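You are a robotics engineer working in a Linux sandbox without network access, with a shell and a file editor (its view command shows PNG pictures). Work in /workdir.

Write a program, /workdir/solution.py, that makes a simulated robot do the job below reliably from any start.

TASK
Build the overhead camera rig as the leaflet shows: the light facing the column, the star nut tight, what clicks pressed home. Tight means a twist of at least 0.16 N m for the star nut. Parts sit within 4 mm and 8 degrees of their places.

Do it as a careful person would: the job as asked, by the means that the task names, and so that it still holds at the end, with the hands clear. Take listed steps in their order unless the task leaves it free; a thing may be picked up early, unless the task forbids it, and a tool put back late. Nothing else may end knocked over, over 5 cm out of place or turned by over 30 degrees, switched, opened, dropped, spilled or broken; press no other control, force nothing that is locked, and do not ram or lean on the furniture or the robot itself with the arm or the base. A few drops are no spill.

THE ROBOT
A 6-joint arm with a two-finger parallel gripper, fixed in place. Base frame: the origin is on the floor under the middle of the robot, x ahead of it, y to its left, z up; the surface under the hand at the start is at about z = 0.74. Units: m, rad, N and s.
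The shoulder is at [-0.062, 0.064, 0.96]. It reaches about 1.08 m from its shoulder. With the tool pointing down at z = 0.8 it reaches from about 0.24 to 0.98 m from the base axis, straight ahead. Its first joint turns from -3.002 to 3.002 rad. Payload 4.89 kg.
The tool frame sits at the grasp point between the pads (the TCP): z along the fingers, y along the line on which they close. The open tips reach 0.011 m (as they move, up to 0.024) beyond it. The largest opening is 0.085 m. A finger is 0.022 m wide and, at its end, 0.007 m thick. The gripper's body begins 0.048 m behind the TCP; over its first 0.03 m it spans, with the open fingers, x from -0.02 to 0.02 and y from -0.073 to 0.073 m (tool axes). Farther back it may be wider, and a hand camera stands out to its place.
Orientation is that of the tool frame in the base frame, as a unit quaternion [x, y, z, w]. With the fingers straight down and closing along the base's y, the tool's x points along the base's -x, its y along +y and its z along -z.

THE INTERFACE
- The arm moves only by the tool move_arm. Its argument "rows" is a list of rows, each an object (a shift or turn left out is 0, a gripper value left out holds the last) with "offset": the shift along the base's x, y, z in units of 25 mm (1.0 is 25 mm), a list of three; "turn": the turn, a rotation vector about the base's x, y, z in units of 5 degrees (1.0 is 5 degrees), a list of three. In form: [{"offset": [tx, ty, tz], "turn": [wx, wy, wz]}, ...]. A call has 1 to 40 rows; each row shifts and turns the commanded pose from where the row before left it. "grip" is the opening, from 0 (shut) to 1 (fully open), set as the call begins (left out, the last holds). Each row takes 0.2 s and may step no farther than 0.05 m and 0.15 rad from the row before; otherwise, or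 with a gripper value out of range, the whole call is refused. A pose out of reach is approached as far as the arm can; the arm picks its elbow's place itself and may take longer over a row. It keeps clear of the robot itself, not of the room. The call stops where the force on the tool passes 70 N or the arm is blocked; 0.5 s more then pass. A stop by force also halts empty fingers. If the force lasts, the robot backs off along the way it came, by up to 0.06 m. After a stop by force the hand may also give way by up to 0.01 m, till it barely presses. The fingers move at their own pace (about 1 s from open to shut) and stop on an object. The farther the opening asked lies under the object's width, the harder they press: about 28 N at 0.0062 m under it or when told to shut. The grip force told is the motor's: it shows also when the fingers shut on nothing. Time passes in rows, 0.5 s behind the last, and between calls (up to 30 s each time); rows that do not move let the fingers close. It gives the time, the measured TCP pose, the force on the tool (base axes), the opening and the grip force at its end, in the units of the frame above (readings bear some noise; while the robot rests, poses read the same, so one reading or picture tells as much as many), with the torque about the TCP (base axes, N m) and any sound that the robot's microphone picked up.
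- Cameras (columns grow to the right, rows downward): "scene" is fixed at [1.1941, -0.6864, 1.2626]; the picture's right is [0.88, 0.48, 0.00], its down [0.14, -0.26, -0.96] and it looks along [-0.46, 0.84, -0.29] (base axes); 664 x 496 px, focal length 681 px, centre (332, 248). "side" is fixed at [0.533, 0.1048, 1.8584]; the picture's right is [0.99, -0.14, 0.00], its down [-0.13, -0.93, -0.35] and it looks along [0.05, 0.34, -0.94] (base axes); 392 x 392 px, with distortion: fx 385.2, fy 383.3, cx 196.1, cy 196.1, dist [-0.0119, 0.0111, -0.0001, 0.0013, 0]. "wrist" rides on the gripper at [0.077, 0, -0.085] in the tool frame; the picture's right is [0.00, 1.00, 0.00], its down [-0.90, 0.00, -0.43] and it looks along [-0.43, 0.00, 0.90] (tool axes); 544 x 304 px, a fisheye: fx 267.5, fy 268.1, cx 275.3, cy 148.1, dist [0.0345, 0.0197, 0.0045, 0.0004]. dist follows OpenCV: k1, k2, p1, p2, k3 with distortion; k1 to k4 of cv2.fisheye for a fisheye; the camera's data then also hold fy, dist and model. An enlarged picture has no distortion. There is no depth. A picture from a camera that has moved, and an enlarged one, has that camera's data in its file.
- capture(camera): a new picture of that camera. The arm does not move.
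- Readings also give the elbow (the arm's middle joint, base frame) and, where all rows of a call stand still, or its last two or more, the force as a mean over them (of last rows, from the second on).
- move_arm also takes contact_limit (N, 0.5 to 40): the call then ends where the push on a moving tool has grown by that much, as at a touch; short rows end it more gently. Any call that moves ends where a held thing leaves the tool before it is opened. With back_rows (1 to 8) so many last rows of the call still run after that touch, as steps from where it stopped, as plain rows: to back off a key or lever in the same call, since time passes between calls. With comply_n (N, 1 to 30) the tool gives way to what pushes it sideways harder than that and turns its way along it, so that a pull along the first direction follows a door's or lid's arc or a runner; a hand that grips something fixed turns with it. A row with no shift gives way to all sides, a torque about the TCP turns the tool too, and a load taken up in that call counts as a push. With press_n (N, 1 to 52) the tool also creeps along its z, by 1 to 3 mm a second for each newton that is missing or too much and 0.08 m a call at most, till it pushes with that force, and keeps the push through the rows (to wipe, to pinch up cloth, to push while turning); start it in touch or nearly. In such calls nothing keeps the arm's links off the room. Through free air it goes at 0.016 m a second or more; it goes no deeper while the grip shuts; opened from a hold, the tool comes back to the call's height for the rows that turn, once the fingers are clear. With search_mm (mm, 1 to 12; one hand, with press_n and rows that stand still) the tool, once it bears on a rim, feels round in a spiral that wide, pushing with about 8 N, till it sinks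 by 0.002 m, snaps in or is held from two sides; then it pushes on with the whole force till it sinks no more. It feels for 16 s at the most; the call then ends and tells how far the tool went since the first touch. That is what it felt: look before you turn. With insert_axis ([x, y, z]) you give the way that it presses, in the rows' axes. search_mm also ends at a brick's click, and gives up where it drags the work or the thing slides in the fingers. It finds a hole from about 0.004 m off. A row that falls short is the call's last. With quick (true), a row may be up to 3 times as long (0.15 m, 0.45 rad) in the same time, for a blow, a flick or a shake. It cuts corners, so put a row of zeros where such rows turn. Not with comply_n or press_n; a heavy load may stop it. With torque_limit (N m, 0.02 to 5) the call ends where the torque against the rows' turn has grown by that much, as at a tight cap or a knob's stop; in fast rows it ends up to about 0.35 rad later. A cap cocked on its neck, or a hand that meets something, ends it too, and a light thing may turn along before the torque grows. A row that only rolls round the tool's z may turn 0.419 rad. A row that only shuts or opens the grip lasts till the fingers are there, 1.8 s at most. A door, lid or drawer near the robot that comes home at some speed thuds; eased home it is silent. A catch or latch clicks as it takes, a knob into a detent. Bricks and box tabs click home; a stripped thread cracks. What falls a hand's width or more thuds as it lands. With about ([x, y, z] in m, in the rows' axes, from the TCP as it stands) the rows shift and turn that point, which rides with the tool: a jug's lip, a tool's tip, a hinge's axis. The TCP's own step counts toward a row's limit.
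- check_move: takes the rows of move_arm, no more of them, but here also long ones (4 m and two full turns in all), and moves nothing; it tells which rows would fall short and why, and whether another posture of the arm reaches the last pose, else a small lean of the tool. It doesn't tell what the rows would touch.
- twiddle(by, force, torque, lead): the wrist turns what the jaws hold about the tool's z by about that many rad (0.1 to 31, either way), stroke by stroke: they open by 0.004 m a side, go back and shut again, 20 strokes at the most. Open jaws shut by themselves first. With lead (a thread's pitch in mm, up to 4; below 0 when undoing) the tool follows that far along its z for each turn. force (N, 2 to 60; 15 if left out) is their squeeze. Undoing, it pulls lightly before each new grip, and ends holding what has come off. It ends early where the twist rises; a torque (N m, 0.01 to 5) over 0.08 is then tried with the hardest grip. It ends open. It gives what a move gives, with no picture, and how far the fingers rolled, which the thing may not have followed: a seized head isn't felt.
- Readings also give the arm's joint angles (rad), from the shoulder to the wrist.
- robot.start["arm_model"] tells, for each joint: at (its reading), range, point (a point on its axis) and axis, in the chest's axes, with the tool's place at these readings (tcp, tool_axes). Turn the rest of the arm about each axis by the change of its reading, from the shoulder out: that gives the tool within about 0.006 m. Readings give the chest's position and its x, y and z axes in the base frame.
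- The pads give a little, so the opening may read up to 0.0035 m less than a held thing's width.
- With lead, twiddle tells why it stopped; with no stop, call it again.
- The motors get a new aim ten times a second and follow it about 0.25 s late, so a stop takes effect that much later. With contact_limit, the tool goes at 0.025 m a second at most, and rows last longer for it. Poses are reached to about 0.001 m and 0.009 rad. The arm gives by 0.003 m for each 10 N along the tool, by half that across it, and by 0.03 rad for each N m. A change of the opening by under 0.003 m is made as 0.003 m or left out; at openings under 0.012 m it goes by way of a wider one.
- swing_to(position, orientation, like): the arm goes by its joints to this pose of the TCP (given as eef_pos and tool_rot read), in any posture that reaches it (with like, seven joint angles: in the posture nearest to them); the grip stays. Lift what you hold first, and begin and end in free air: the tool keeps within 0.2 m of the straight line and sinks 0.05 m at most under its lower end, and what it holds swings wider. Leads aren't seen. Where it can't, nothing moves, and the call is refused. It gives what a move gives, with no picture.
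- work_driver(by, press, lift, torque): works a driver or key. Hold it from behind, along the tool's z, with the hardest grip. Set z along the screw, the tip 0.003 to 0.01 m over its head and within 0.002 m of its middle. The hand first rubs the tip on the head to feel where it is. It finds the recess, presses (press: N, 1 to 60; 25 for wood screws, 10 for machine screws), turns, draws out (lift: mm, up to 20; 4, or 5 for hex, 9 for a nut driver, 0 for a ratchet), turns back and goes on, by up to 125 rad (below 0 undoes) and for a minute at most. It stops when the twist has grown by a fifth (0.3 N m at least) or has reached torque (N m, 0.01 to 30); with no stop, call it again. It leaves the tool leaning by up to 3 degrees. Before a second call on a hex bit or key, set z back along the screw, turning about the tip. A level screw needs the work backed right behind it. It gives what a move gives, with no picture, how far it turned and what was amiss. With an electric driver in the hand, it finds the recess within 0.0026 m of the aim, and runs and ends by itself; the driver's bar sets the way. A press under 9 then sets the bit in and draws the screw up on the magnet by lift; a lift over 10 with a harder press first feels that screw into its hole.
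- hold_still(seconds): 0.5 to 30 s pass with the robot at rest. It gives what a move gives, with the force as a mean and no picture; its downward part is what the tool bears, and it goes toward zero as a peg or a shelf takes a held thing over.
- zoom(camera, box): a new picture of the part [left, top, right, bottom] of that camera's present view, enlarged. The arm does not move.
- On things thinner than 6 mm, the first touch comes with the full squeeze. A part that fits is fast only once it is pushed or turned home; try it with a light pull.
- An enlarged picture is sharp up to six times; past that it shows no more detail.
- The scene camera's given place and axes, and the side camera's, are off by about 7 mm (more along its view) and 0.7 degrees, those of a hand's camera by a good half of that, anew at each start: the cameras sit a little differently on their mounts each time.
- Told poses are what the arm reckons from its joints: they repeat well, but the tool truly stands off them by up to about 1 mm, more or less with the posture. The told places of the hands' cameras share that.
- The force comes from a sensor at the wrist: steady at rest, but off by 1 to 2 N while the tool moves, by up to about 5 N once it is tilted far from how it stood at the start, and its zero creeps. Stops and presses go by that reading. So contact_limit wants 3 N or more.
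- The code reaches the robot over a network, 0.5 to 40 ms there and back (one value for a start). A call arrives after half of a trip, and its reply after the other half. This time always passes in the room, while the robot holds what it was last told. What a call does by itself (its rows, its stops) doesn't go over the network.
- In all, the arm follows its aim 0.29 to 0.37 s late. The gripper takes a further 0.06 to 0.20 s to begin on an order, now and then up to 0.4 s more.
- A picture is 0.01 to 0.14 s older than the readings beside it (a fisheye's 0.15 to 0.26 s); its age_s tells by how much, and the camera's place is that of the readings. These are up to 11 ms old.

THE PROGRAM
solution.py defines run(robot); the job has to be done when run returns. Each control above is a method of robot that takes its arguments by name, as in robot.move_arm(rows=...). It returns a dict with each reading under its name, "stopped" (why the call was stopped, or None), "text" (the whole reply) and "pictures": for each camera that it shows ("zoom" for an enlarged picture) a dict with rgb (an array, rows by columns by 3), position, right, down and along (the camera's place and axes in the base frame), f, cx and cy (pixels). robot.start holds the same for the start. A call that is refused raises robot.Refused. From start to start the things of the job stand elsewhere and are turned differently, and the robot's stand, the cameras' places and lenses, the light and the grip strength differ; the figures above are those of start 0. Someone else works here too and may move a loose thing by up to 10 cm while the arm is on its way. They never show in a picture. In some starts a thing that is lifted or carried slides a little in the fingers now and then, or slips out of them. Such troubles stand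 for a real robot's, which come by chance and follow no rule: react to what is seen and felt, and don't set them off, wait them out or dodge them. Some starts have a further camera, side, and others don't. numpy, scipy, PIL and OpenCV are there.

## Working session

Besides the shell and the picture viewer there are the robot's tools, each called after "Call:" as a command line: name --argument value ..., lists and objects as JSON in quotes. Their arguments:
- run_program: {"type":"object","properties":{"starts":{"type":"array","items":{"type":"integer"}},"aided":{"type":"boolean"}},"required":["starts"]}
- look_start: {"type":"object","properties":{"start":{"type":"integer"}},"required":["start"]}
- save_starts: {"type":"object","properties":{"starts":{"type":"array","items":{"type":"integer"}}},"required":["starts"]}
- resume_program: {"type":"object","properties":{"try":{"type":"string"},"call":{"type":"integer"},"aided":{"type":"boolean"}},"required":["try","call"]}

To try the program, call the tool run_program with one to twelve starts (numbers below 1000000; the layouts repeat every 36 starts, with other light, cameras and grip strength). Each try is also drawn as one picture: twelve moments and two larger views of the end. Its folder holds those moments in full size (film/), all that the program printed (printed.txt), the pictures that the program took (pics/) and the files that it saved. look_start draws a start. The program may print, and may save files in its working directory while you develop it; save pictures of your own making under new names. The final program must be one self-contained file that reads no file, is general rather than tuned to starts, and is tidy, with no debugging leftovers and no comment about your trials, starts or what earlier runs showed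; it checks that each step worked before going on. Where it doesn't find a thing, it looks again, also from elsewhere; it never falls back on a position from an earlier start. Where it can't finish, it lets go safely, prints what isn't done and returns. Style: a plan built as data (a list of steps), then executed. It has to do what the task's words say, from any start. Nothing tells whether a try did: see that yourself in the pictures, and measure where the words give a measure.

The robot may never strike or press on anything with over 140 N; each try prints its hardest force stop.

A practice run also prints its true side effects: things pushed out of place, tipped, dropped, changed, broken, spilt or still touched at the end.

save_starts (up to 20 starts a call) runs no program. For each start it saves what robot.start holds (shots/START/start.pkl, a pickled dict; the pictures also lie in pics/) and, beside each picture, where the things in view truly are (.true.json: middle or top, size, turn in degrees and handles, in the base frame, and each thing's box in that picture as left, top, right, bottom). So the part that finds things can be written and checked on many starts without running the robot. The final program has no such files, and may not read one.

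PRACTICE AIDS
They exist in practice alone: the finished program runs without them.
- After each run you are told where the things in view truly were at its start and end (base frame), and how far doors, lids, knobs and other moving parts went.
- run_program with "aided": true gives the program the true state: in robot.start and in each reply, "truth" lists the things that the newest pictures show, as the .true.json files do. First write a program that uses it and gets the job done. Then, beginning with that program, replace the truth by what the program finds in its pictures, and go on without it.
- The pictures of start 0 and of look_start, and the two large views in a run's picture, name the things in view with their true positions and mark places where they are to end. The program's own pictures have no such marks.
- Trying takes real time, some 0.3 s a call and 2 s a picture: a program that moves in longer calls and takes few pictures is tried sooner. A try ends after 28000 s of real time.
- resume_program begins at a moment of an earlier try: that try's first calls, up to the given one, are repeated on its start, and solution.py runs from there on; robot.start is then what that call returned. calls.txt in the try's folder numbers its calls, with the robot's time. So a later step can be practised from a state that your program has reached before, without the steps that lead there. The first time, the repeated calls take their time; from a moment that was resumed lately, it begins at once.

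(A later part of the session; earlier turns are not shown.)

```bash
cd /workdir; cat dev/f_motion.py dev/g_bench.py
```

```text
# ---------------------------------------------------------------- moving

class Setback(Exception):
    """Something did not work as planned; the step may be tried again."""


Load = namedtuple('Load', 'part grip width')  # a part in the fingers, its pose in the tool frame, the opening that holds it


def finger_gap(tools, opening, world):
    balls = finger_balls(opening)
    return (world.distance(carry(tools, balls[:, :3]), 0.05) - balls[:, 3]).min(axis=-1)


class Hand:
    """The robot's latest readings and its moves."""

    def __init__(self, robot):
        self.robot, self.arm, self.rng = robot, Arm(robot.start), np.random.default_rng(1)
        self.load, self.clicks, self.pops, self.barred = None, 0, 0, []
        self.note(robot.start)
        self.eye, self.idle = Eye(robot.start['pictures']['wrist'], self.tool), self.wrench

    def note(self, reply):
        self.tool = pose(Rotation.from_quat(reply['tool_rot']).as_matrix(), reply['eef_pos'])
        self.q, self.width = np.delete(reply['joint angles'], 2), reply['width']
        self.wrench = np.array([reply.get('mean force', reply['wrist_force']), reply['ft_torque']])
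        self.squeeze, self.stopped = reply['gripper_force'], reply.get('stopped')
        self.listen(reply)

    def listen(self, reply):
        """Counts the joints heard letting go (pops), and those heard going home less these (clicks)."""
        heard = ' '.join(re.findall(r'heard: (.*)', reply.get('text', '')))
        self.pops += heard.count('pop')
        self.clicks += heard.count('snap') + heard.count('click') - heard.count('pop')

    @property
    def pull(self):
        return (self.idle - self.wrench)[0, 2]

    @property
    def twist(self):
        return (self.idle - self.wrench)[1] @ self.tool[:3, 2]

    def holds_load(self):
        return self.squeeze > (1 if self.load.part.squashed else 2) and self.width > self.load.width / 2

    def require_load(self):
        if not self.holds_load():
            raise Setback(f'the {self.load.part.name} has left the fingers')

    def call(self, control, **arguments):
        reply = getattr(self.robot, control)(**arguments)
        self.note(reply)
        if 'mean force' in reply and self.squeeze < 1:
            self.idle = self.wrench

    def rest(self, seconds=0.5):
        self.call('hold_still', seconds=seconds)

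    def grip(self, opening):
        self.call('move_arm', rows=[{}], grip=float(np.clip(opening / FULL_OPENING, 0, 1)))

    def cradle(self, opening):
        """Shuts the fingers to an opening on something soft and lets them come to rest; False if they do not."""
        self.grip(opening)
        readings = [(self.width, self.squeeze)]
        for _ in range(5):
            self.rest()
            readings.append((self.width, self.squeeze))
            if len(readings) > 2 and (np.ptp(readings[-3:], axis=0) < (1.2 * MM, 2)).all():
                return True
        return False

    def follow(self, tools, **options):
        """Takes the tool through these poses, one row each."""
        shifts, turns = steps_between(np.concatenate([self.tool[None], tools]))
        self.call('move_arm', rows=[{'offset': (shift / 0.025).tolist(), 'turn': (np.degrees(turn) / 5).tolist()}
                                    for shift, turn in zip(shifts, turns)], **options)

    def slide(self, goal, speed=0.1, **options):
        """Takes the tool straight to a pose."""
        shift, turn = goal[:3, 3] - self.tool[:3, 3], rotvec(goal[:3, :3] @ self.tool[:3, :3].T)
        count = int(np.clip(np.ceil(max(np.linalg.norm(shift) / (0.2 * speed), np.linalg.norm(turn) / 0.08)), 1, 40))
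        shares = np.arange(1, count + 1) / count
        self.follow(pose(spin(turn, shares) @ self.tool[:3, :3], self.tool[:3, 3] + shares[:, None] * shift), **options)

    def withdraw(self, distance):
        self.slide(shifted(self.tool, -distance * self.tool[:3, 2]), 0.06)

    def spread(self, world):
        """Opens the fingers as far as there is room."""
        openings = np.linspace(self.width, FULL_OPENING, 6)
        gaps = np.array([finger_gap(self.tool, opening, world) for opening in openings])
        self.grip(openings[np.minimum.accumulate(gaps) >= min(gaps[0], 3 * MM)][-1])

    def roll(self, angle, pace=0.13, advance=0, **options):
        """Turns the tool about its own axis, by `pace` a row, while it advances along it."""
        shares = np.linspace(0, 1, int(np.clip(np.ceil(abs(angle) / pace), 1, 40)) + 1)[1:]
        self.follow(self.tool @ pose(spin(Z, shares * angle), np.outer(shares, advance * Z)), **options)

    def bear(self, way, force, rows=4, **options):
        self.call('move_arm', rows=[{}] * rows, press_n=float(force), insert_axis=way.tolist(), **options)

    def push(self, way, most, enough):
        """Presses along a way, harder and harder, until that is enough or the tool slides on; then eases off."""
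        for force in np.append(np.arange(6, most - 1, 4), most):
            before = self.tool[:3, 3]
            self.bear(way, force)
            if enough() or self.stopped or (force > 16 and (self.tool[:3, 3] - before) @ way > 4 * MM):
                break
        self.bear(way, 1, rows=8)

    def relax(self):
        """Gives way until what the fingers hold no longer pushes the tool sideways."""
        for _ in range(6):
            sideways = (self.wrench - self.idle)[0] * (1, 1, 0)
            if np.linalg.norm(sideways) < 1.5:
                break
            self.follow(np.array([shifted(self.tool, 0.2 * MM * sideways)] * 4))

    def tug(self, limit):
        """Pulls upward with up to this force: True if what the fingers hold stays, False if it comes along."""
        self.relax()
        start, pops = self.tool[2, 3], self.pops
        for _ in range(24):
            self.follow(np.array([shifted(self.tool, MM * Z)] * 4))
            if self.pops > pops or self.tool[2, 3] - start > 3 * MM:
                break
            if self.pull > limit:
                self.bear(-Z, 1, rows=8)
                return self.pops == pops
        return False

    def settle_at(self, goal):
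        """Brings the tool to a nearby pose, closely."""
        for _ in range(2):
            distance, angle = apart(self.tool, goal)
            if distance > 0.5 * MM or angle > 0.006:
                self.slide(goal, 0.04)

    def gap(self, q, world):
        """The least free distance of arm, fingers and load in each posture."""
        tools = self.arm.tool(q)
        gap = np.minimum(self.arm.gap(q, world), finger_gap(tools, self.width, world))
        if self.load:
            hull = carry(tools @ self.load.grip, self.load.part.hull)
            gap = np.minimum(gap, np.minimum(world.distance(hull, 0.05), self.arm.forearm_gap(q, hull)).min(axis=-1))
        return gap

    def roomy(self, q, world):
        """Which postures leave room to open and shut the fingers."""
        gaps = [finger_gap(self.arm.tool(q), opening, world) for opening in (0, FULL_OPENING / 2)]
        return np.min([self.gap(q, world) - 0.008, *gaps], axis=0) > 0.01

    def effort(self, q):
        return np.abs(q - self.q) @ (1, 1, 1, 0.6, 0.6, 0.35)

    def path_cost(self, path, world, table):
        """The cost of a way through these postures; infinite if it comes too near anything."""
        legs = [np.linspace(a, b, 3 + int(np.abs(b - a) @ (40, 40, 30, 20, 15, 8))) for a, b in zip(path, path[1:])]
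        q = np.concatenate(legs)
        for barred in self.barred:
            off = np.abs(q - barred).max(axis=1)
            if off.min() < min(0.12, 0.9 * off[0]):
                return np.inf
        track, gap = self.arm.tool(q)[:, :3, 3], self.gap(q, world)
        travel = np.r_[0, np.cumsum(np.linalg.norm(np.diff(track, axis=0), axis=1))]
        needed = np.minimum(gap[0] + 0.15 * travel, gap[-1] + 0.15 * (travel[-1] - travel)) - 3 * MM
        if (gap < np.minimum(needed, 0.02)).any():
            return np.inf
        overhang = np.maximum(-0.28 - carry(inv(table), track)[:, 1], 0).max() if self.load else 0
        return np.abs(np.diff(path, axis=0)).max(axis=1).sum() + 0.7 * len(legs) + 3 * travel[-1] + 20 * overhang

    def detour(self, goal, table, shares, wildness):
        """Random postures at these shares of the way to the goal, drawn up and away from the wall."""
        low, high = np.array([(0, -0.08, 0), (0, 0.02, 0.1)]) + wildness * np.array([(-0.2, -0.25, 0), (0.2, 0, 0.25)])
        aside = self.rng.uniform(low, high) + 0.3 * wildness * self.rng.uniform(low, high, (len(shares), 3))
        q = self.q + np.outer(shares, goal - self.q)
        q[:, 3:] += self.rng.normal(size=(len(q), 3)) * 0.6 * wildness * self.rng.random()
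        line = self.tool[:3, 3] + np.outer(shares, self.arm.tool(goal)[:3, 3] - self.tool[:3, 3])
        return self.arm.joints(pose(self.arm.tool(q)[:, :3, :3], line + aside @ table[:3, :3].T))

    def route(self, goal, world, table):
        """Postures that lead to the goal through free air, or None."""
        best, found = (self.path_cost([self.q, goal], world, table), [goal]), 0
        if best[0] < np.inf and not self.load:
            return best[1]
        for attempt in range(600):
            shares = [(0.5,), (0,), (1,), (0, 1), (0.15, 0.85), (0, 0.5, 1)][attempt % 6]
            vias = self.detour(goal, table, shares, min(attempt / 200, 1) * self.rng.random() ** 0.5)
            if (self.arm.slack(vias) < 0).any() or self.gap(vias, world).min() < 0.01:
                continue
            cost = self.path_cost([self.q, *vias, goal], world, table)
            best, found = min(best, (cost, [*vias, goal]), key=lambda option: option[0]), found + (cost < np.inf)
            if found >= 6 or (found and attempt > 60):
                break
        return best[1] if best[0] < np.inf else None

    def way_out(self, q, world):
        """A posture with more room, a short straight way from q; None if q has room or there is none."""
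        T, gap = self.arm.tool(q), self.gap(q, world)
        if gap > 0.012:
            return None
        lengths, ways = np.linspace(0.005, 0.06, 12), np.r_[sphere_points(120)[:70], [Z, -T[:3, 2]]]
        options = self.arm.joints(pose(T[:3, :3], T[:3, 3] + ways[:, None] * lengths[:, None]))
        usable = (self.arm.slack(options) > 0) & (np.abs(options - q).max(axis=-1) < 0.6)
        gaps = np.where(usable, self.gap(np.where(usable[..., None], options, q), world), -1)
        worth = np.where(np.minimum.accumulate(gaps, axis=1) > gap - 0.5 * MM, np.minimum(gaps, 0.02) - 0.08 * lengths, -1)
        return options.reshape(-1, 6)[worth.argmax()] if worth.max() > gap else None

    def travel(self, goal, world, table):
        """Goes to a posture through free air, feeling its way out of and into tight places; False if there is no way."""
        outlet, inlet = self.way_out(self.q, world), self.way_out(goal, world)
        if outlet is not None:
            self.feel_to(self.arm.tool(outlet))
        for _ in range(6):
            path = self.route(goal if inlet is None else inlet, world, table)
            if path is None:
                break
            if all(self.swing(q) for q in path):
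                if inlet is not None:
                    self.feel_to(self.arm.tool(goal))
                return True
        return False

    def feel_to(self, goal, limit=8):
        """Slides to a pose; on meeting something, backs off a little."""
        start = self.tool
        self.slide(goal, 0.025, contact_limit=limit)
        if self.stopped:
            reason = self.stopped
            self.slide(shifted(self.tool, 0.5 * (start - self.tool)[:3, 3]), 0.04)
            raise Setback(f'the hand was stopped: {reason}')

    def swing(self, q):
        """Goes to a posture with all joints moving evenly; False if the arm will not go that way."""
        way = self.arm.tool(np.linspace(self.q, q, 21))
        shifts, turns = steps_between(way)
        count = int(np.ceil(20 * max(np.linalg.norm(shifts, axis=1).max() / 0.04, np.linalg.norm(turns, axis=1).max() / 0.12)))
        for leg in np.array_split(np.linspace(self.q, q, count + 3)[1:], 1 + count // 36):
            paces = np.cumsum([0.3, 0.7] + [1] * (len(leg) - 2) + [0.7, 0.3])
            self.follow(self.arm.tool(self.q + np.outer(paces / paces[-1], leg[-1] - self.q)))
            if self.load:
                self.require_load()
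            if self.stopped or np.abs(self.q - leg[-1]).max() > 0.1:
                self.barred.append(self.q + 0.12 * unit(q - self.q))
                if re.search('force|blocked', self.stopped or ''):
                    raise Setback(f'the arm was stopped on its way: {self.stopped}')
                return False
        return True

    def postures(self, tools):
        """The tool poses that can be used: their indices and their joint angles."""
        q = self.arm.joints(tools)
        usable = np.flatnonzero(self.arm.slack(q) > 0)
        return usable, q[usable]

    def snap(self, points):
        """An enlarged picture of these points from where the hand is."""
        lens = self.eye.lens
        spots = pixels(lens, carry(inv(nudged(self.tool @ self.eye.mount, self.eye.error)), points))
        size = np.array(lens['rgb'].shape[1::-1])
        low, high = np.clip([spots.min(axis=0), spots.max(axis=0)], 0, size)
        half = np.clip((high - low).max() / 2 + 8, 55, size[1] / 2)
        middle = np.clip((low + high) / 2, half, size - half)
        reply = self.robot.zoom(camera='wrist', box=[int(v) for v in np.r_[middle - half, middle + half]])
        self.listen(reply)
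        return View(reply['pictures']['zoom'], self.eye, self.width)

    def look(self, points, distance, world, table, hiders, elevations=(35, 50, 65, 80), unlike=()):
        """Goes where the camera sees these points, from a side unlike the given views', and takes a picture."""
        target = points.mean(axis=0)
        up, around = np.radians(np.meshgrid(elevations, np.arange(0, 360, 20))).reshape(2, -1)
        sides = np.c_[np.cos(up) * np.cos(around), np.cos(up) * np.sin(around), np.sin(up)]
        eyes = np.concatenate([target + sides * distance * far for far in (1, 1.35, 1.9)])
        hiders = hiders.between(target, 0.1 + np.ptp(points, axis=0).max(), eyes)
        cost = np.array([8 * hiders.hide(points, eye).mean() for eye in eyes])
        cost += np.add.outer([0, 1, 3], 1.5 * (up > max(1.3, up.min() + 0.6))).ravel()
        for view in unlike:
            cost += 6 * ramp(angle_between(eyes - target, view.camera[:3, 3] - target), 0.3 + 0.09 / distance, 0.2)
        aims = (spin(Z, np.radians(np.arange(0, 360, 20)))[:, None] @ spin(X, np.array([-0.15, 0.1]))).reshape(-1, 3, 3)
        cameras = pose(frame(target - eyes, X + 0.01 * Y)[:, None] @ aims, eyes[:, None]).reshape(-1, 4, 4)
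        which, q = self.postures(cameras @ inv(self.eye.mount))
        seen = carry(inv(cameras[which]), points)
        right, down = np.abs(seen[..., 0]) / seen[..., 2], seen[..., 1] / seen[..., 2]
        lost = (np.abs(down) > 0.55) | (right > 0.6) | ((down > 0.14) & (right > self.width * 3.5 - 0.03))
        cost = cost[which // len(aims)] + 8 * lost.mean(axis=1) + self.effort(q) + 2 * ramp(self.arm.slack(q), 0.15, 0)
        order, tries = np.argsort(cost), 0
        for chunk in np.array_split(order, 1 + len(order) // 150):
            for k in chunk[self.roomy(q[chunk], world)][:3] if len(chunk) else ():
                if self.travel(q[k], world, table):
                    self.rest()
                    return self.snap(points)
                tries += 1
            if tries > 5:
                break
        return None

# ---------------------------------------------------------------- what is where

class Bench:
    """The table's frame and the latest pose of every part."""

    def __init__(self, table, base):
        self.table, self.base, self.poses, self.rig = table, base, {}, [STAND]
        self.last_seen = {}  # of parts that have been lost sight of; the hand keeps clear of these places

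    def seat(self, step):
        """The pose at which the step's part belongs."""
        return self.poses[step.onto] @ pose(None, np.array(step.at) * MM)

    def at_seat(self, part, T=None):
        """Whether the part, as noted or at pose T, is in its seat or on top of it."""
        step, T = STEP_FOR[part], self.poses.get(part) if T is None else T
        if T is None or not (step.onto in self.rig or self.at_seat(step.onto)):
            return False
        x, y, z = part.middle(inv(self.seat(step)) @ T) - part.centre
        return np.hypot(x, y) < 0.025 and -0.02 < z < step.depth * MM + 0.02

    def foreseen(self, step):
        """The bench as it will be when the step is due."""
        later = copy(self)
        later.poses, later.rig = dict(self.poses), list(self.rig)
        for earlier in PLAN[:PLAN.index(step)]:
            if earlier.part not in later.rig:
                later.poses[earlier.part] = later.seat(earlier)
                later.rig.append(earlier.part)
        return later

    def room(self, margin=0):
        """Table tops; then wall, leaflet with its ledge, the neighbours' things and the pedestal, with a margin."""
        tops = (Solids.box((-2, FRONT_EDGE, -0.06), (2, 0.1, 0)) + Solids.box((-2, -0.9, -0.06), (-0.485, 0, 0))
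                + Solids.box((0.485, -0.9, -0.06), (2, 0, 0)))
        around = (Solids.box((-2, 0.027, -1), (2, 1, 2)) + Solids.box((-0.24, -0.026, 0.147), (0.24, 0.1, 0.17))
                  + Solids.box((-0.235, -0.002, -0.16), (0.235, 0.05, 0.17)).at(shifted(turned(X, -6), (0, 0, 0.31)))
                  + Solids.box((-2, -0.9, 0), (-0.65, 0.1, 0.3)) + Solids.box((0.63, -0.9, 0), (2, 0.1, 0.3)))
        pedestal = Solids.box(self.base - (0.2, 0.2, 1), self.base + (0.14, 0.2, -0.14))
        return (tops + around.grown(margin)).at(self.table) + pedestal

    def things(self, without=(), margin=0):
        """The parts as solids; the loose ones with a margin."""
        return sum((part.solids.at(T).grown(margin * (part in LOOSE and part not in self.rig))
                    for part, T in self.poses.items() if part not in without), Solids())

    def obstacles(self, *without):
        lost = (part.solids.at(T) for part, T in self.last_seen.items())
        return sum(lost, self.room(4 * MM) + self.things(without, 1.5 * MM))

    def hiders(self, *without):
        return self.room() + sum((part.core.at(T) for part, T in self.poses.items() if part not in without), Solids())

    def floor(self, points):
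        """The points set down on whatever bears the parts: table, boards or stand."""
        bearers, points = self.things(without=LOOSE), points * (1, 1, 0) + TABLE_HEIGHT * Z
        heights = [height * (bearers.distance(points + (height - MM) * Z) < 0) for height in (8 * MM, 18 * MM)]
        return points + np.maximum(*heights)[..., None] * Z

    def feet(self, step=0.007, near=None, within=np.inf):
        """Points where something may rest."""
        points = carry(self.table, grid(np.arange(-0.62, 0.62, step), np.arange(-0.36, 0.02, step), [0]))
        return self.floor(points if near is None else points[np.linalg.norm((points - near)[:, :2], axis=1) < within])

    def perches(self):
        """Points on top of the boom and what it bears, where something that fell may have come to rest."""
        return np.concatenate([carry(self.poses[part], part.skin[part.normals[:, 2] > 0.9]) for part in self.built_on(BOOM)])

    def resting_places(self, part, rests, near, keep_out=Solids()):
        """For each of these ways for the part to lie: two level places, well apart, with the most room around them."""
        spots = grid(np.arange(-0.42, 0.43, 0.015), np.arange(-0.25, -0.07, 0.012), [0])
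        feet, world = self.floor(carry(self.table, spots)), self.obstacles(part) + keep_out
        others = np.concatenate([carry(T, other.hull[::3]) for other, T in self.poses.items() if other is not part])
        others = others - feet[:, None]
        room = np.linalg.norm(others[..., :2], axis=-1) + 2 * np.maximum(0.025 - others[..., 2], 0) + (others[..., 2] < 3 * MM)
        merit = np.minimum(room.min(axis=1), np.minimum(0.02 - 0.7 * spots[:, 1], 0.12))
        merit -= 0.05 * np.linalg.norm(feet - near, axis=1)
        for rest in rests:
            for degrees in range(0, 360 // part.turns if abs(rest[2, 2]) > 0.99 else 360, 45):
                T = part.laid(self.table[:3, :3] @ spin(Z, np.radians(degrees)) @ rest, np.zeros(3))
                hull = carry(T, part.hull[::4])
                support = self.floor(feet[:, None] + hull * min(1 + 8 * MM / part.radius, 0.09 / part.radius))
                clear = world.distance(feet[:, None] + hull + 8 * MM * Z, 0.01).min(axis=1) > 7 * MM
                inside = spots[:, 1] + (hull @ self.table[:3, 1]).min() > -0.275
                worth = np.where(clear & inside & (np.ptp(support[..., 2], axis=1) < MM), merit, -1)
                for _ in range(2):
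                    if worth.max() > -1:
                        yield shifted(T, feet[worth.argmax()])
                        worth[np.linalg.norm(feet - feet[worth.argmax()], axis=1) < 0.12] = -1

    def likelihood(self, part, fit):
        """A fit's quality, lessened if the part would hover, sink into something or share room with another."""
        if self.at_seat(part, fit.pose):
            return fit.quality
        hull = carry(fit.pose, part.hull)
        gap = self.hiders(part).distance(hull).min()
        shared = (self.things(without=[part, *BOARDS]).distance(hull) < 2 * MM).mean()
        usual = any(abs(fit.pose[2, :3] @ rest[2]) > 0.9 for rest in part.rests[:1])
        return fit.quality * (1 - 0.4 * ramp(abs(gap), 3 * MM, 8 * MM)) * ramp(shared, 0.6, 0.25) * (1 if usual else 0.85)

    def identify(self, parts, views, feet, rng, wrong=()):
        """Finds these parts in the views, the surest first, but not at poses known to be wrong."""
        self.last_seen.update({part: self.poses.pop(part) for part in parts if part in self.poses})
        fits = [(part, fit) for part in parts for fit in search(part, views, feet, rng, self.hiders())]
        fits += [(step.part, refine(step.part, self.seat(step), views, self.hiders(), tie=leeway(2, 3)))
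                 for step in PLAN if step.part in parts and step.onto in self.poses]
        fits = [(part, fit) for part, fit in fits
                if not any(part is other and part.differ(fit.pose, T)[0] < 0.012 for other, T in wrong)]
        while fits:
            scores = [self.likelihood(part, fit) for part, fit in fits]
            if max(scores) < 0.25:
                break
            found, fit = fits[np.argmax(scores)]
            self.poses[found] = found.righted(fit.pose, self.last_seen.pop(found, pose()))
            fits = [(part, fit) for part, fit in fits if part is not found]

    def built_on(self, base):
        """A part of the rig and all that it bears."""
        members = [base]
        for step in PLAN:
            if step.onto in members and step.part in self.poses and (step.part in self.rig or self.at_seat(step.part)):
                members.append(step.part)
        return members

    def move(self, base, T):
        """Notes a new pose of a part of the rig; what is built on it goes with it."""
        change = T @ np.linalg.inv(self.poses[base])
        self.poses.update({member: change @ self.poses[member] for member in self.built_on(base)})


# ---------------------------------------------------------------- grasps

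SIDE_GAP, LIFT = 3 * MM, 0.025
Holds = namedtuple('Holds', 'poses widths backs costs firm')  # poses: of the tool in the part's frame; backs: lengths of approach
Reach = namedtuple('Reach', 'costs poses')  # for each hold: its cost at some place, and the best of its equals


def run_up(part, holds, widths):
    """How far the tool has to draw back from each hold for its fingers to be clear of the part."""
    points = carry(inv(holds), part.hull)
    nearest = np.where(np.abs(points[..., 0]) < 0.03, points[..., 2], 1).min(axis=-1)
    return np.clip(tip_reach(widths) - nearest + 0.016, 0.035, 0.09)


@cache
def holds_of(part):
    """The ways to hold a part, its symmetry left out."""
    groups = []
    for rank, (middle, axis, width) in enumerate([*part.holds, *part.spares]):
        width, around = width * MM, 360 // part.turns if axis is Z else 360 if part.turns == 1 else 181
        lean, sign, depth = grid(np.radians(np.arange(0, around, 15)), [1, -1], np.array([2, 6, 10, 15]) * MM).T
        z, y = spin(axis, lean) @ (-X if axis is Z else -Z), sign[:, None] * axis
        holds = pose(np.stack([np.cross(y, z), y, z], axis=-1), np.multiply(middle, MM) + z * (depth - tip_reach(width))[:, None])
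        body = (part.solids.distance(carry(holds, HAND_BALLS[:, :3])) - HAND_BALLS[:, 3]).min(axis=1)
        shut, wide = (finger_gap(holds, opening, part.solids) for opening in (width + 2 * MM, width + 4 * SIDE_GAP))
        free = (body > 5 * MM) & (shut > 0) & (wide > 1.5 * MM)
        firm = np.full(len(holds), rank < len(part.holds))
        costs = np.where(firm, 0.3 * rank, 2) + ((depth - 15 * MM) / (10 * MM)) ** 2
        groups.append([column[free] for column in (holds, np.full(len(holds), width), run_up(part, holds, width), costs, firm)])
    return Holds(*map(np.concatenate, zip(*groups)))


def access(hand, tools, width, back, rise, world, least=0.5 * MM):
    """The cost of each tool pose at which to take or leave something, with room to draw back open and to rise shut."""
    costs, which = np.full(len(tools), np.inf), np.flatnonzero(tools[:, 2, 2] < 0.1)
    usable, q = hand.postures(tools[which])
    which, opening, backward = which[usable], width + 2 * SIDE_GAP, -tools[:, :3, 2] * np.reshape(back, (-1, 1))
    gap, slack = np.ones(len(q)), np.ones(len(q))
    for share, lift, fingers in ((0, 0, opening), (0, 0, width), (1, 0, opening), (0.4, 0, opening), (0, rise, width)):
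        if not len(q):
            return costs
        there = shifted(tools[which], share * backward[which] + lift * Z)
        posture = hand.arm.joints(there)
        slack = np.where(np.abs(posture - q).max(axis=1) < 0.8, np.minimum(slack, hand.arm.slack(posture)), -1)
        body = hand.arm.gap(np.where(slack[:, None] > 0, posture, q), world)
        gap = np.minimum(gap, np.minimum(finger_gap(there, fingers, world), body / 2))
        keep = (gap > least) & (slack > 0)
        which, q, gap, slack = which[keep], q[keep], gap[keep], slack[keep]
    lean = angle_between(tools[which, :3, 2], -Z)
    costs[which] = 2.5 * ramp(gap, 6 * MM, 0) ** 2 + 2 * ramp(slack, 0.25, 0) + 0.6 * lean ** 2 + 0.05 * hand.effort(q)
    return costs


def reach(hand, part, T, rise, world):
    """How well each of the part's holds can be used on the part at pose T."""
    holds = holds_of(part)
    equals = part.symmetries[None] @ holds.poses[:, None]
    costs = np.full(equals.shape[:2], np.inf)
    for width in np.unique(holds.widths):
        group = holds.widths == width
        tools, backs = T @ equals[group].reshape(-1, 4, 4), np.repeat(holds.backs[group], part.turns)
        costs[group] = access(hand, tools, width, backs, rise, world).reshape(-1, part.turns)
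    best = np.arange(len(costs)), costs.argmin(axis=1)
    return Reach(costs[best] + holds.costs / 2, equals[best])


def fingertips_on(spot, leans):
    """Tool poses, leaning by these degrees, in which the lowest edge of the shut finger tips lies on a spot."""
    heading, lean, roll = np.radians(grid(np.arange(0, 360, 30), leans, np.arange(0, 360, 90))).T
    rot = spin(Z, heading) @ spin(Y, np.pi - lean) @ spin(Z, roll)
    edge = unit(-rot[:, 2] * (1, 1, 0)) * (10 * MM, 6 * MM, 0) + tip_reach(0) * Z
    return pose(rot, spot - np.einsum('nij,nj->ni', rot, edge))
```

```bash
cd /workdir; cat dev/h_plan.py dev/i_eyes.py
```

```text
# ---------------------------------------------------------------- the plan

# at: where the part's origin ends on the part that takes it (mm); depth: how far it goes in (mm); weight: the part's (N);
# force: the hardest push (N); lean: of that push toward the column (rad); clicks: it is heard going home; twist: N m
Step = namedtuple('Step', 'part onto at depth weight force lean clicks twist', defaults=[0, False, 0])
PLAN = [
    Step(BLACK_COLUMN, STAND, at=(-95, 0, 18), depth=26, weight=1.2, force=36, clicks=True),
    Step(SILVER_COLUMN, BLACK_COLUMN, at=(0, 0, 95), depth=21, weight=1.0, force=36, clicks=True),
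    Step(BOOM, SILVER_COLUMN, at=(0, 0, 65), depth=35, weight=1.6, force=14),
    Step(NUT, SILVER_COLUMN, at=(0, 0, 85), depth=15, weight=0.2, force=36, twist=0.28),
    Step(WEIGHT, BOOM, at=(-66, 0, 14), depth=40, weight=3.9, force=10),
    Step(CAMERA, BOOM, at=(120, 0, -10.5), depth=24.5, weight=1.6, force=8),
    Step(BATTERY, CAMERA, at=(0, 0, 58.5), depth=5, weight=0.5, force=34, lean=0.36, clicks=True),
    Step(MICROPHONE, BOOM, at=(57, 0, 14), depth=13, weight=0.8, force=34, clicks=True),
    Step(WINDSCREEN, MICROPHONE, at=(0, 0, 40), depth=20, weight=0.1, force=14, clicks=True),
    Step(LIGHT, STAND, at=(95, 55, 18), depth=16, weight=0.6, force=36, clicks=True),
]
STEP_FOR = {step.part: step for step in PLAN}
HOVER, PITCH, THREAD = 0.01, 1 * MM, 7.4 * MM
REGRASP, HOPELESS = 2.0, 20.0  # costs
PLAY = np.radians(3.2)  # how far the boom can turn on the column
WHEELBASE = 0.3  # drawn by a socket, the stand turns about a point this far from it
Pull = namedtuple('Pull', 'way costs swept blockers')  # the stand's poses, its holds' costs, what it sweeps, parts in its way
Transfer = namedtuple('Transfer', 'cost hold width back stopover')  # stopover: where to set the part down, if not at its seat


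def unfit(step):
    """Infinite for the holds with which the step cannot be done; what is screwed on has to be held along its axis."""
    holds = holds_of(step.part)
    return np.where(holds.firm & ((holds.poses[:, 2, 2] < -0.99) | (not step.twist)), 0, np.inf)


def seat_costs(hand, bench, step):
    """The cost of each hold for putting the step's part in place."""
    return unfit(step) + reach(hand, step.part, bench.seat(step), step.depth * MM + HOVER, bench.obstacles(step.part)).costs


def resting_costs(hand, bench, part, poses):
    """For each pose in which the part may be set down, the costs of the holds; it should not be left to roll."""
    world = bench.obstacles(part)
    costs = [reach(hand, part, T, LIFT, world).costs + 0.8 * (part.turns > 4 and abs(T[2, 2]) < 0.99) for T in poses]
    return np.reshape(costs, (len(poses), len(holds_of(part).costs)))


def plan_transfer(hand, bench, part, aside=False, keep_out=Solids(), whim=0.0):
    """How to take a part next: for its seat, directly or by stopovers; or to set it aside where it is handy when it is due."""
    holds, T, later = holds_of(part), bench.poses[part], bench.foreseen(STEP_FOR[part])
    here, final = reach(hand, part, T, LIFT, bench.obstacles(part)), seat_costs(hand, later, STEP_FOR[part])
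    first = here.costs + whim * hand.rng.random(len(here.costs))
    totals, places = [first + (np.inf if aside else final)], [None]
    if first.min() < np.inf and totals[0].min() > min(first.min() + final.min(), 2) + REGRASP:
        poses = list(bench.resting_places(part, part.rests, part.middle(T), keep_out))
        costs = resting_costs(hand, bench, part, poses)
        again = resting_costs(hand, later, part, poses) if aside else costs
        onward = (again + final).min(axis=1)
        hops = np.reshape([(again + row).min(axis=1) for row in again], (len(poses), len(poses))) + REGRASP
        for _ in range(3):
            onward = np.minimum(onward, (hops + onward).min(axis=1, initial=np.inf))
        onward = np.minimum(onward, HOPELESS) if aside else onward
        totals, places = totals + list(first + costs + onward[:, None] + REGRASP), places + poses
    place, k = np.unravel_index(np.argmin(totals), np.shape(totals))
    return Transfer(totals[place][k], here.poses[k], holds.widths[k], holds.backs[k], places[place])


def pick_cost(hand, bench, part, *without):
    """The cost of taking a part from where it lies, were these others not there."""
    return reach(hand, part, bench.poses[part], LIFT, bench.obstacles(part, *without)).costs.min()


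def hemmed_in(hand, bench, step):
    """Whether the step's part is better freed early than when it is due and the rig stands in the way."""
    later = bench.foreseen(step)
    waiting = min(plan_transfer(hand, later, step.part).cost, HOPELESS)
    return waiting > 9 and (pick_cost(hand, later, step.part) == np.inf
                            or plan_transfer(hand, bench, step.part, aside=True).cost < waiting - 2)


def blockers_of(hand, bench, part):
    """The neighbours, due after a part, that keep the fingers from it and can themselves be taken."""
    later = PLAN[PLAN.index(STEP_FOR[part]) + 1:]
    others = [step.part for step in later if step.part in bench.poses and step.part not in bench.rig]
    others.sort(key=lambda other: part.solids.at(bench.poses[part]).distance(carry(bench.poses[other], other.hull), 0.3).min())
    limit = min(pick_cost(hand, bench, part) - 1, 3)
    return [other for other in others[:3]
            if pick_cost(hand, bench, part, other) < limit and pick_cost(hand, bench, other) < np.inf]


def plan_hold(hand, bench, part, rise=0, extra=0):
    """How to take hold of a part that stays where it is, or nearly."""
    holds, here = holds_of(part), reach(hand, part, bench.poses[part], rise, bench.obstacles(part))
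    k = np.argmin(here.costs + extra)
    if (here.costs + extra)[k] == np.inf:
        raise Setback(f'there is no way to take hold of the {part.name}')
    return Transfer(here.costs[k], here.poses[k], holds.widths[k], holds.backs[k], None)


def plan_regrip(hand, bench, step):
    """How to take hold of a part that is in its seat, to go on with its step."""
    return plan_hold(hand, bench, step.part, 4 * MM, unfit(step))


def plan_drag(hand, bench, part):
    """How to draw a part with the finger tips to where it can be taken: the tool's pose on it and the shift, or None."""
    T, world = bench.poses[part], bench.obstacles(part)
    hull, middle, options = carry(T, part.hull), part.middle(T), []
    for shift in np.concatenate([spin(Z, np.arange(12) * np.pi / 6)[..., 0] * length for length in (0.04, 0.07, 0.11)]):
        gaps = world.distance(hull + 3 * MM * Z + np.linspace(0, shift, 8)[:, None]).min(axis=1)
        if gaps.min() > min(gaps[0], 0) - MM and carry(inv(bench.table), hull + shift)[:, 1].min() > -0.29:
            costs = np.sort(reach(hand, part, shifted(T, shift), LIFT, world).costs)
            if costs[0] < np.inf:
                options.append((np.minimum(costs[:8], 8).mean() + 15 * np.linalg.norm(shift), shift))
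    tops = carry(T, part.skin[part.normals @ T[2, :3] > 0.85])
    tops = tops[np.argsort(np.linalg.norm((tops - middle)[:, :2], axis=1))][:60:4]
    for _, shift in sorted(options, key=lambda option: option[0])[:6] if len(tops) else ():
        tools = np.concatenate([fingertips_on(top, [0, 15, 30, 45]) for top in tops])
        costs = (access(hand, shifted(tools, 7 * MM * Z), 0, 0, LIFT, bench.obstacles())
                 + access(hand, shifted(tools, shift + 7 * MM * Z), 0, 0, LIFT, world)
                 + 150 * np.repeat(np.linalg.norm((tops - middle)[:, :2], axis=1), len(tools) // len(tops)))
        way = np.linspace(0, shift, 6)
        way = np.r_[way, way[1:] - np.ptp(hull[:, 2]) * Z]  # the hand sinks if the finger tips slip off
        for tool in tools[np.argsort(costs)[:min(np.isfinite(costs).sum(), 60)]]:
            usable, q = hand.postures(pose(tool[:3, :3], tool[:3, 3] + way))
            if len(usable) == len(way) and hand.arm.gap(q, world).min() > -4 * MM:
                return tool, shift
    return None


def awkwardness(hand, bench, stand, wanted, bound):
    """How hard it would be with the stand at this pose to take the wanted parts and to seat the rest; infinite past the bound."""
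    trial = copy(bench)
    trial.poses = dict(bench.poses)
    trial.move(STAND, stand)
    total = sum(min(pick_cost(hand, trial, part), HOPELESS) for part in wanted)
    trial.table, trial.last_seen = bench.table @ pose(None, -6 * MM * Y), {}
    trial.poses = {part: T for part, T in trial.poses.items() if part in bench.rig + BOARDS}
    steps = [step for step in PLAN if step.part not in bench.rig]
    for step in steps:
        trial.poses[step.part] = seat = trial.seat(step) @ pose(spin(Z, PLAY * (step.part is BOOM)))
        way = np.concatenate([carry(shifted(seat, rise * Z), step.part.hull) for rise in (0, step.depth * MM + HOVER)])
        total += 6 * ramp(bench.room().distance(way).min(), 12 * MM, 0) ** 2
    for step in steps[::-1]:
        if total < bound:
            total += np.clip(seat_costs(hand, trial, step).min() - 1, 0, HOPELESS)
        del trial.poses[step.part]
    return total if total < bound else np.inf


def towed(start, socket, shift):
    """The poses through which the stand goes when it is drawn by a socket: it trails like a cart."""
    way = [start]
    for share in np.linspace(0, 1, 25)[1:]:
        rot = way[-1][:3, :3]
        rot = spin(Z, np.cross(unit(rot @ socket), shift / 24)[2] / WHEELBASE) @ rot
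        way.append(pose(rot, carry(start, socket[None])[0] + share * shift - rot @ socket))
    return np.array(way)


def plan_shift(hand, bench, urge, wanted):
    """The least pull on the stand that leaves room to build and to take the wanted parts, or None if none helps."""
    now, table = bench.poses[STAND], bench.table
    best, plan = awkwardness(hand, bench, now, wanted, np.inf) + urge, None
    picks = reach(hand, STAND, now, 0, bench.obstacles(STAND)).costs
    fixed = bench.room() + bench.things(without=LOOSE + [STAND])
    outline = STAND.points[STAND.points[:, 2] < 2 * MM][::3] + 5 * MM * Z
    for length, heading, step in product(np.arange(0.025, 0.16, 0.02), np.radians(np.arange(-210, 31, 30)), (PLAN[0], PLAN[-1])):
        socket = np.array(step.at) * (MM, MM, 0)
        way = towed(now, socket, length * table[:3, :3] @ spin(Z, heading) @ X)
        overhang = FRONT_EDGE - carry(inv(table) @ way[-1], outline)[:, 1].min()
        price = 1.5 + 12 * length + 40 * max(overhang + 0.01, 0)
        gaps = fixed.distance(carry(way[::3], outline)).min(axis=1)
        if price >= best or overhang > 0.04 or gaps.min() < min(gaps[0] - MM, 3 * MM):
            continue
        swept = sum((STAND.solids.at(T) for T in way[::3]), Solids())
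        blockers = [part for part, T in bench.poses.items() if part in LOOSE and part not in bench.rig
                    and swept.distance(carry(T, part.hull) - 4 * MM * Z).min() < (-2 if part in wanted else 4) * MM]
        if set(blockers) & set(wanted):
            continue
        onward = reach(hand, STAND, way[-1], 0, bench.obstacles(*bench.rig, *blockers)).costs
        onward[holds_of(STAND).poses[:, :3, 3] @ socket < 0] = np.inf
        price += REGRASP * len(blockers) + 0.15 * (picks + onward).min()
        total = price + awkwardness(hand, bench, way[-1], wanted, best - price) if price < best else np.inf
        if total < best:
            best, plan = total, Pull(way, onward, swept, blockers)
    return plan


# ---------------------------------------------------------------- looking at the work

GOOD_FIT, STEADY = 0.42, np.r_[COARSE, FINE[-3:]]


class Scout:
    """Finds and measures things with the hand camera, and keeps the bench's notes up to date."""

    def __init__(self, hand, bench):
        self.hand, self.bench, self.rng = hand, bench, hand.rng
        self.overview, self.wrong = [], []

    def caution(self, height, margin):
        """The room, with everything on the table up to this height taken as filled."""
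        return self.bench.room(margin) + Solids.box((-0.6, -0.35, 0), (0.6, 0, height)).at(self.bench.table)

    def survey(self, world):
        """Overlapping views of the whole table, from other sides than the last time."""
        hand, table, views = self.hand, self.bench.table, []
        for x in np.linspace(-0.48, 0.48, 7) * (-1 if (inv(table) @ hand.tool)[0, 3] > 0 else 1):
            patch = carry(table, grid(x + np.linspace(-0.15, 0.15, 4), np.linspace(-0.33, 0.015, 5), [0.01]))
            view = hand.look(patch, 0.37, world, table, self.bench.hiders(*LOOSE), (62, 72, 82), views[-1:] + self.overview)
            views += [view] if view else []
        if not views:
            raise Setback('there is no way to see the table')
        self.overview = views
        return views

    def explore(self):
        """Finds the table, the stand, the hand camera's error and every part."""
        hand, bench = self.hand, self.bench
        hand.grip(FULL_OPENING)
        views = self.survey(self.caution(0.13, 0.025))
        hand.eye.cast = colour_cast([view.rgb for view in views])
        rough = find_table([view.picture for view in views], hand.arm.base).pose
        bench.table = refine(TABLE, rough, views, blurs=np.r_[10, 8, 6, 4, 3, 2] * MM, tie=FLAT).pose
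        fits = search(STAND, views, bench.feet(0.008, bench.table[:3, 3], 0.5), self.rng, count=3)
        if not fits:
            raise Setback('the stand is not to be seen')
        stand, close = fits[0], []
        points = carry(stand.pose, grid(np.linspace(-0.11, 0.11, 4), np.linspace(-0.06, 0.06, 3), [0.03]))
        for _ in range(8):
            view = hand.look(points, 0.24, self.caution(0.13, 0.01), bench.table, bench.room(), (45, 60, 80), close)
            close += [view] if view else []
            if len(close) >= 5:
                stand = calibrate(stand.pose, close, self.rng)
                if stand.quality > 0.62:
                    break
        if len(close) < 5 or stand.quality < 0.55:
            hand.eye.error = np.zeros(6)
            raise Setback('the views of the stand do not agree')
        bench.table = levelled(refine(TABLE, bench.table, views, blurs=np.r_[6, 4, 3, 2] * MM, tie=FLAT).pose)
        bench.poses[STAND] = stand.pose
        for board in BOARDS:
            fits = search(board, views, bench.feet(0.012), self.rng, bench.hiders(), count=4)
            if fits:
                bench.poses[board] = refine(board, levelled(fits[0].pose), views, bench.hiders(), tie=FLAT).pose
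        bench.identify(LOOSE, views, bench.feet(), self.rng)

    def stand_back(self):
        """Takes the hand well above the table's front edge."""
        hand, table, world = self.hand, self.bench.table, self.bench.obstacles()
        spots = carry(table, grid(np.linspace(-0.4, 0.4, 9), [-0.3], [0.36]))
        _, q = hand.postures(pose(spin(Z, np.arange(8) * np.pi / 4)[:, None] @ INVERTED, spots).reshape(-1, 4, 4))
        q = q[hand.gap(q, world) > 0.03]
        if not any(hand.travel(goal, world, table) for goal in q[np.argsort(hand.effort(q))][:12:2]):
            raise Setback('there is no free way back')

    def look_around(self):
        """Finds the stand and all loose parts anew; looks for those that are not on the table on top of the rig."""
        bench = self.bench
        self.stand_back()
        self.hand.grip(FULL_OPENING)
        height = max(0.13, *(carry(bench.poses[part], part.hull)[:, 2].max() - TABLE_HEIGHT for part in bench.rig))
        views = self.survey(self.caution(height, 4 * MM))
        hiders = bench.room()
        noted = refine(STAND, bench.poses[STAND], views, hiders, tie=FLAT)
        feet = bench.feet(0.008, bench.poses[STAND][:3, 3], 0.15) * (1, 1, 0) + TABLE_HEIGHT * Z
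        found = max([noted] + search(STAND, views, feet, self.rng, hiders, count=3), key=lambda fit: fit.quality)
        bench.move(STAND, noted.pose if noted.quality > 0.9 * found.quality else levelled(found.pose))
        bench.identify([part for part in LOOSE if part not in bench.built_on(STAND)], views, bench.feet(), self.rng, self.wrong)
        lost = [part for part in LOOSE if part not in bench.poses]
        if lost and BOOM in bench.rig:
            views = self.inspect(BOOM, carry(inv(bench.poses[BOOM]), bench.perches()[::3]), 3)
            self.follow_up(BOOM, views)
            bench.identify(lost, views, bench.perches(), self.rng, self.wrong)

    def inspect(self, part, points=None, count=2, unlike=(), through=None):
        """Close views of a part, or of some points in its frame, from different sides."""
        bench, views = self.bench, []
        if not self.hand.load and self.hand.width < FULL_OPENING - 3 * MM:
            self.hand.spread(bench.obstacles())
        points = carry(bench.poses[part], part.hull[::3] if points is None else points)
        distance = max(0.17, 1.1 * np.ptp(points, axis=0).max())
        for _ in range(count):
            view = self.hand.look(points, distance, bench.obstacles(), bench.table, bench.hiders(part, through),
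                                  unlike=[*unlike, *views])
            views += [view] if view else []
        if not views:
            raise Setback(f'there is no way to see the {part.name}')
        return views

    def best_fit(self, part, views):
        """The part's pose near where it was noted, in whichever way it rests."""
        bench = self.bench
        guess, hiders = bench.poses[part], bench.hiders(part)
        fits = [refine(part, guess, views, hiders)]
        fits += sift(part, scattered(part, guess, self.rng, 10, 25), views, self.rng, hiders, 2)
        fits += search(part, views, bench.feet(0.005, part.middle(guess), 0.04), self.rng, hiders, count=4)
        fit = max(fits, key=lambda fit: bench.likelihood(part, fit))
        return refine(part, part.righted(fit.pose, guess), views, hiders, FINE)

    def locate(self, part):
        """Measures a loose part closely, and looks around again if it is not as noted; returns the views."""
        bench = self.bench
        for attempt in range(5):
            if part in bench.poses:
                views = self.inspect(part)
                fit = self.best_fit(part, views)
                if 0.6 * GOOD_FIT < fit.quality < GOOD_FIT:
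                    bench.poses[part] = fit.pose
                    views = self.inspect(part, unlike=views)
                    fit = self.best_fit(part, views)
                if fit.quality > GOOD_FIT - 0.03 * attempt:
                    bench.poses[part] = fit.pose
                    return views + self.orient_light(views) if part is LIGHT else views
                bench.last_seen[part] = bench.poses.pop(part)
                self.wrong = self.wrong[-2:] + [(part, bench.last_seen[part])]
            self.look_around()
        self.wrong = []
        raise Setback(f'the {part.name} is not to be found')

    def orient_light(self, views):
        """Notes which of the light's faces has the dots; returns the further views that this took."""
        bench, more = self.bench, []
        for _ in range(4):
            vote = light_vote(bench.poses[LIGHT], views + more, bench.hiders(LIGHT))
            if abs(vote) > 0.2:
                bench.poses[LIGHT] = bench.poses[LIGHT] @ turned(Z, 180 * (vote < 0))
                return more
            more += self.inspect(LIGHT, count=1, unlike=views + more)
        raise Setback('neither face of the light is to be seen')

    def measure_stand(self):
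        """Measures the stand and moves the notes of the whole rig with it."""
        bench = self.bench
        for _ in range(3):
            views = self.inspect(STAND, grid(np.linspace(-0.11, 0.11, 4), np.linspace(-0.07, 0.07, 3), [0.02]))
            hiders, guess = bench.hiders(STAND), bench.poses[STAND]
            fits = sift(STAND, scattered(STAND, guess, self.rng, (20, 20, 0), (0, 0, 10)), views, self.rng, hiders, 2)
            fit = max((refine(STAND, levelled(T), views, hiders, tie=FLAT) for T in [guess] + [fit.pose for fit in fits]),
                      key=lambda fit: fit.quality)
            if fit.quality > 0.5:
                return bench.move(STAND, fit.pose)
            self.look_around()
        raise Setback('the stand is not to be found')

    def follow_up(self, base, views):
        """Measures a part of the rig anew, if the views show enough of it; False if they don't show it as expected."""
        bench, hiders = self.bench, self.bench.hiders(base)
        if base in (CAMERA, MICROPHONE):
            tie = leeway(0.7, (0.4, 0.4, 4)) if self.follow_up(BOOM, views) else leeway((3, 3, 0.7), (1, 1, 4))
            guess = base.aligned(bench.seat(STEP_FOR[base]), bench.poses[base])
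            fit = refine(base, guess, views, bench.hiders(base), STEADY, tie)
        else:
            guess, tie = bench.poses[base], FLAT if base is STAND else leeway((4, 4, 0.7), (1, 1, 3))
            others = scattered(base, guess, self.rng, 6, (1.5, 1.5, 2), count=1500)
            others = others[distinct(base, others, likeness(base, others, views, 1.5 * MM), 3, 3 * MM)]
            fits = [refine(base, levelled(T) if base is STAND else T, views, hiders, STEADY, tie) for T in [guess, *others]]
            fit = max([fits[0]] + [fit for fit in fits[1:] if fit.quality > 1.15 * fits[0].quality], key=lambda fit: fit.quality)
        if fit.quality < GOOD_FIT - 0.08 or fit.shown < 80:
            return False
        bench.move(base, fit.pose)
        return True

    def surroundings(self, step, within):
        """Points of the rig near a step's seat, in the frame of the part that takes it."""
        bench, seat = self.bench, (np.array(step.at) + step.depth * Z) * MM
        points = step.onto.hull
        if step.onto in (CAMERA, MICROPHONE):
            points = np.r_[points, carry(inv(bench.poses[step.onto]) @ bench.poses[BOOM], BOOM.hull)]
        return points[np.linalg.norm(points - seat, axis=1) < within]

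    def measure_seat(self, step):
        """Measures the place that takes the step's part; False if the part that offers it is not to be seen there."""
        views = self.inspect(step.onto, self.surroundings(step, 0.09))
        if self.follow_up(step.onto, views):
            return True
        self.measure_stand()
        return self.follow_up(step.onto, self.inspect(step.onto, self.surroundings(step, 0.12), 3, views))

    def check_load(self, points=()):
        """Measures how the part sits in the fingers; returns the view, which also shows the given points."""
        hand, (part, grip, _) = self.hand, self.hand.load
        hand.rest()
        hand.require_load()
        if part.squashed:
            part, grip = part.squashed, part.aligned(grip, turned(Z, 89))
        guess, hiders, blurs = hand.tool @ grip, self.bench.hiders(), STEADY[2:]
        near = carry(guess, part.hull[np.linalg.norm(carry(grip, part.hull), axis=1) < 0.09])
        view = hand.snap(np.concatenate([near, np.reshape(points, (-1, 3))]))
        tie = leeway((3, 0.5, 3), (0.7, 4, 0.7), grip[:3, :3].T)
        fit = refine(part, guess, [view], hiders, blurs, tie)
        slips = scattered(part, guess, self.rng, (10, 0, 10), (0, 25, 0), hand.tool[:3, :3])
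        slips = slips[distinct(part, slips, likeness(part, slips, [view], 1.5 * MM), 5, 3 * MM)]
        for other in (refine(part, T, [view], hiders, blurs, tie) for T in slips):
            if other.quality > 1.15 * fit.quality + 0.03 and other.shown > 0.5 * fit.shown:
                fit = other
        hand.load = hand.load._replace(grip=inv(hand.tool) @ fit.pose)
        return view

    def misfit(self, step, T):
        """How a pose of the step's part lies to its seat: offset across, height, tilt, turn."""
        seat = self.bench.seat(step)
        relative = inv(seat) @ step.part.aligned(T, seat)
        turn = 0 if step.twist else abs(np.arctan2(relative[1, 0], relative[0, 0]))
        return np.hypot(*relative[:2, 3]), relative[2, 3], angle_between(relative[:3, 2], Z), turn

    def view_seat(self, step):
        """Views of the step's part in its seat and of what bears it."""
        seated = step.part.hull[::3] + np.array(step.at) * MM
        return self.inspect(step.onto, np.r_[seated, self.surroundings(step, 0.06)[::2]], through=step.part)

    def sits(self, step, views, proven=False):
        """Whether the views show the step's part in its seat; notes its pose. For a proven part only a clear misfit counts."""
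        bench, part = self.bench, step.part
        doubt = 1 if self.follow_up(step.onto, views) else 2.5
        seat, hiders = bench.seat(step), bench.hiders(part)
        starts = [seat @ turned(Z, degrees) for degrees in ((0, 20, 40) if step.twist else (0,))]
        tie = leeway((1.5 * doubt, 1.5 * doubt, 1.5), (2, 2, 4) if part is BOOM else (1, 1, 6))
        home = max((refine(part, T, views, hiders, STEADY, tie) for T in starts), key=lambda fit: fit.quality)
        astray = sift(part, scattered(part, seat, self.rng, 8, 12), views, self.rng, hiders, 2)
        fit = max([home] + [fit._replace(quality=fit.quality / 1.2) for fit in astray], key=lambda fit: fit.quality)
        T = fit.pose if step.twist else part.aligned(part.righted(fit.pose, seat), seat)
        bench.poses[part] = T @ turned(Z, 180) if part is LIGHT and light_vote(T, views, hiders) < -0.2 else T
        across, height, tilt, turn = self.misfit(step, bench.poses[part])
        errors = np.hypot(across / doubt, height) / (3.3 * MM), max(tilt, turn) / np.radians(6.5), 0.3 / max(fit.quality, 0.01)
        return max(errors) < (1.6 if proven else 1)
```

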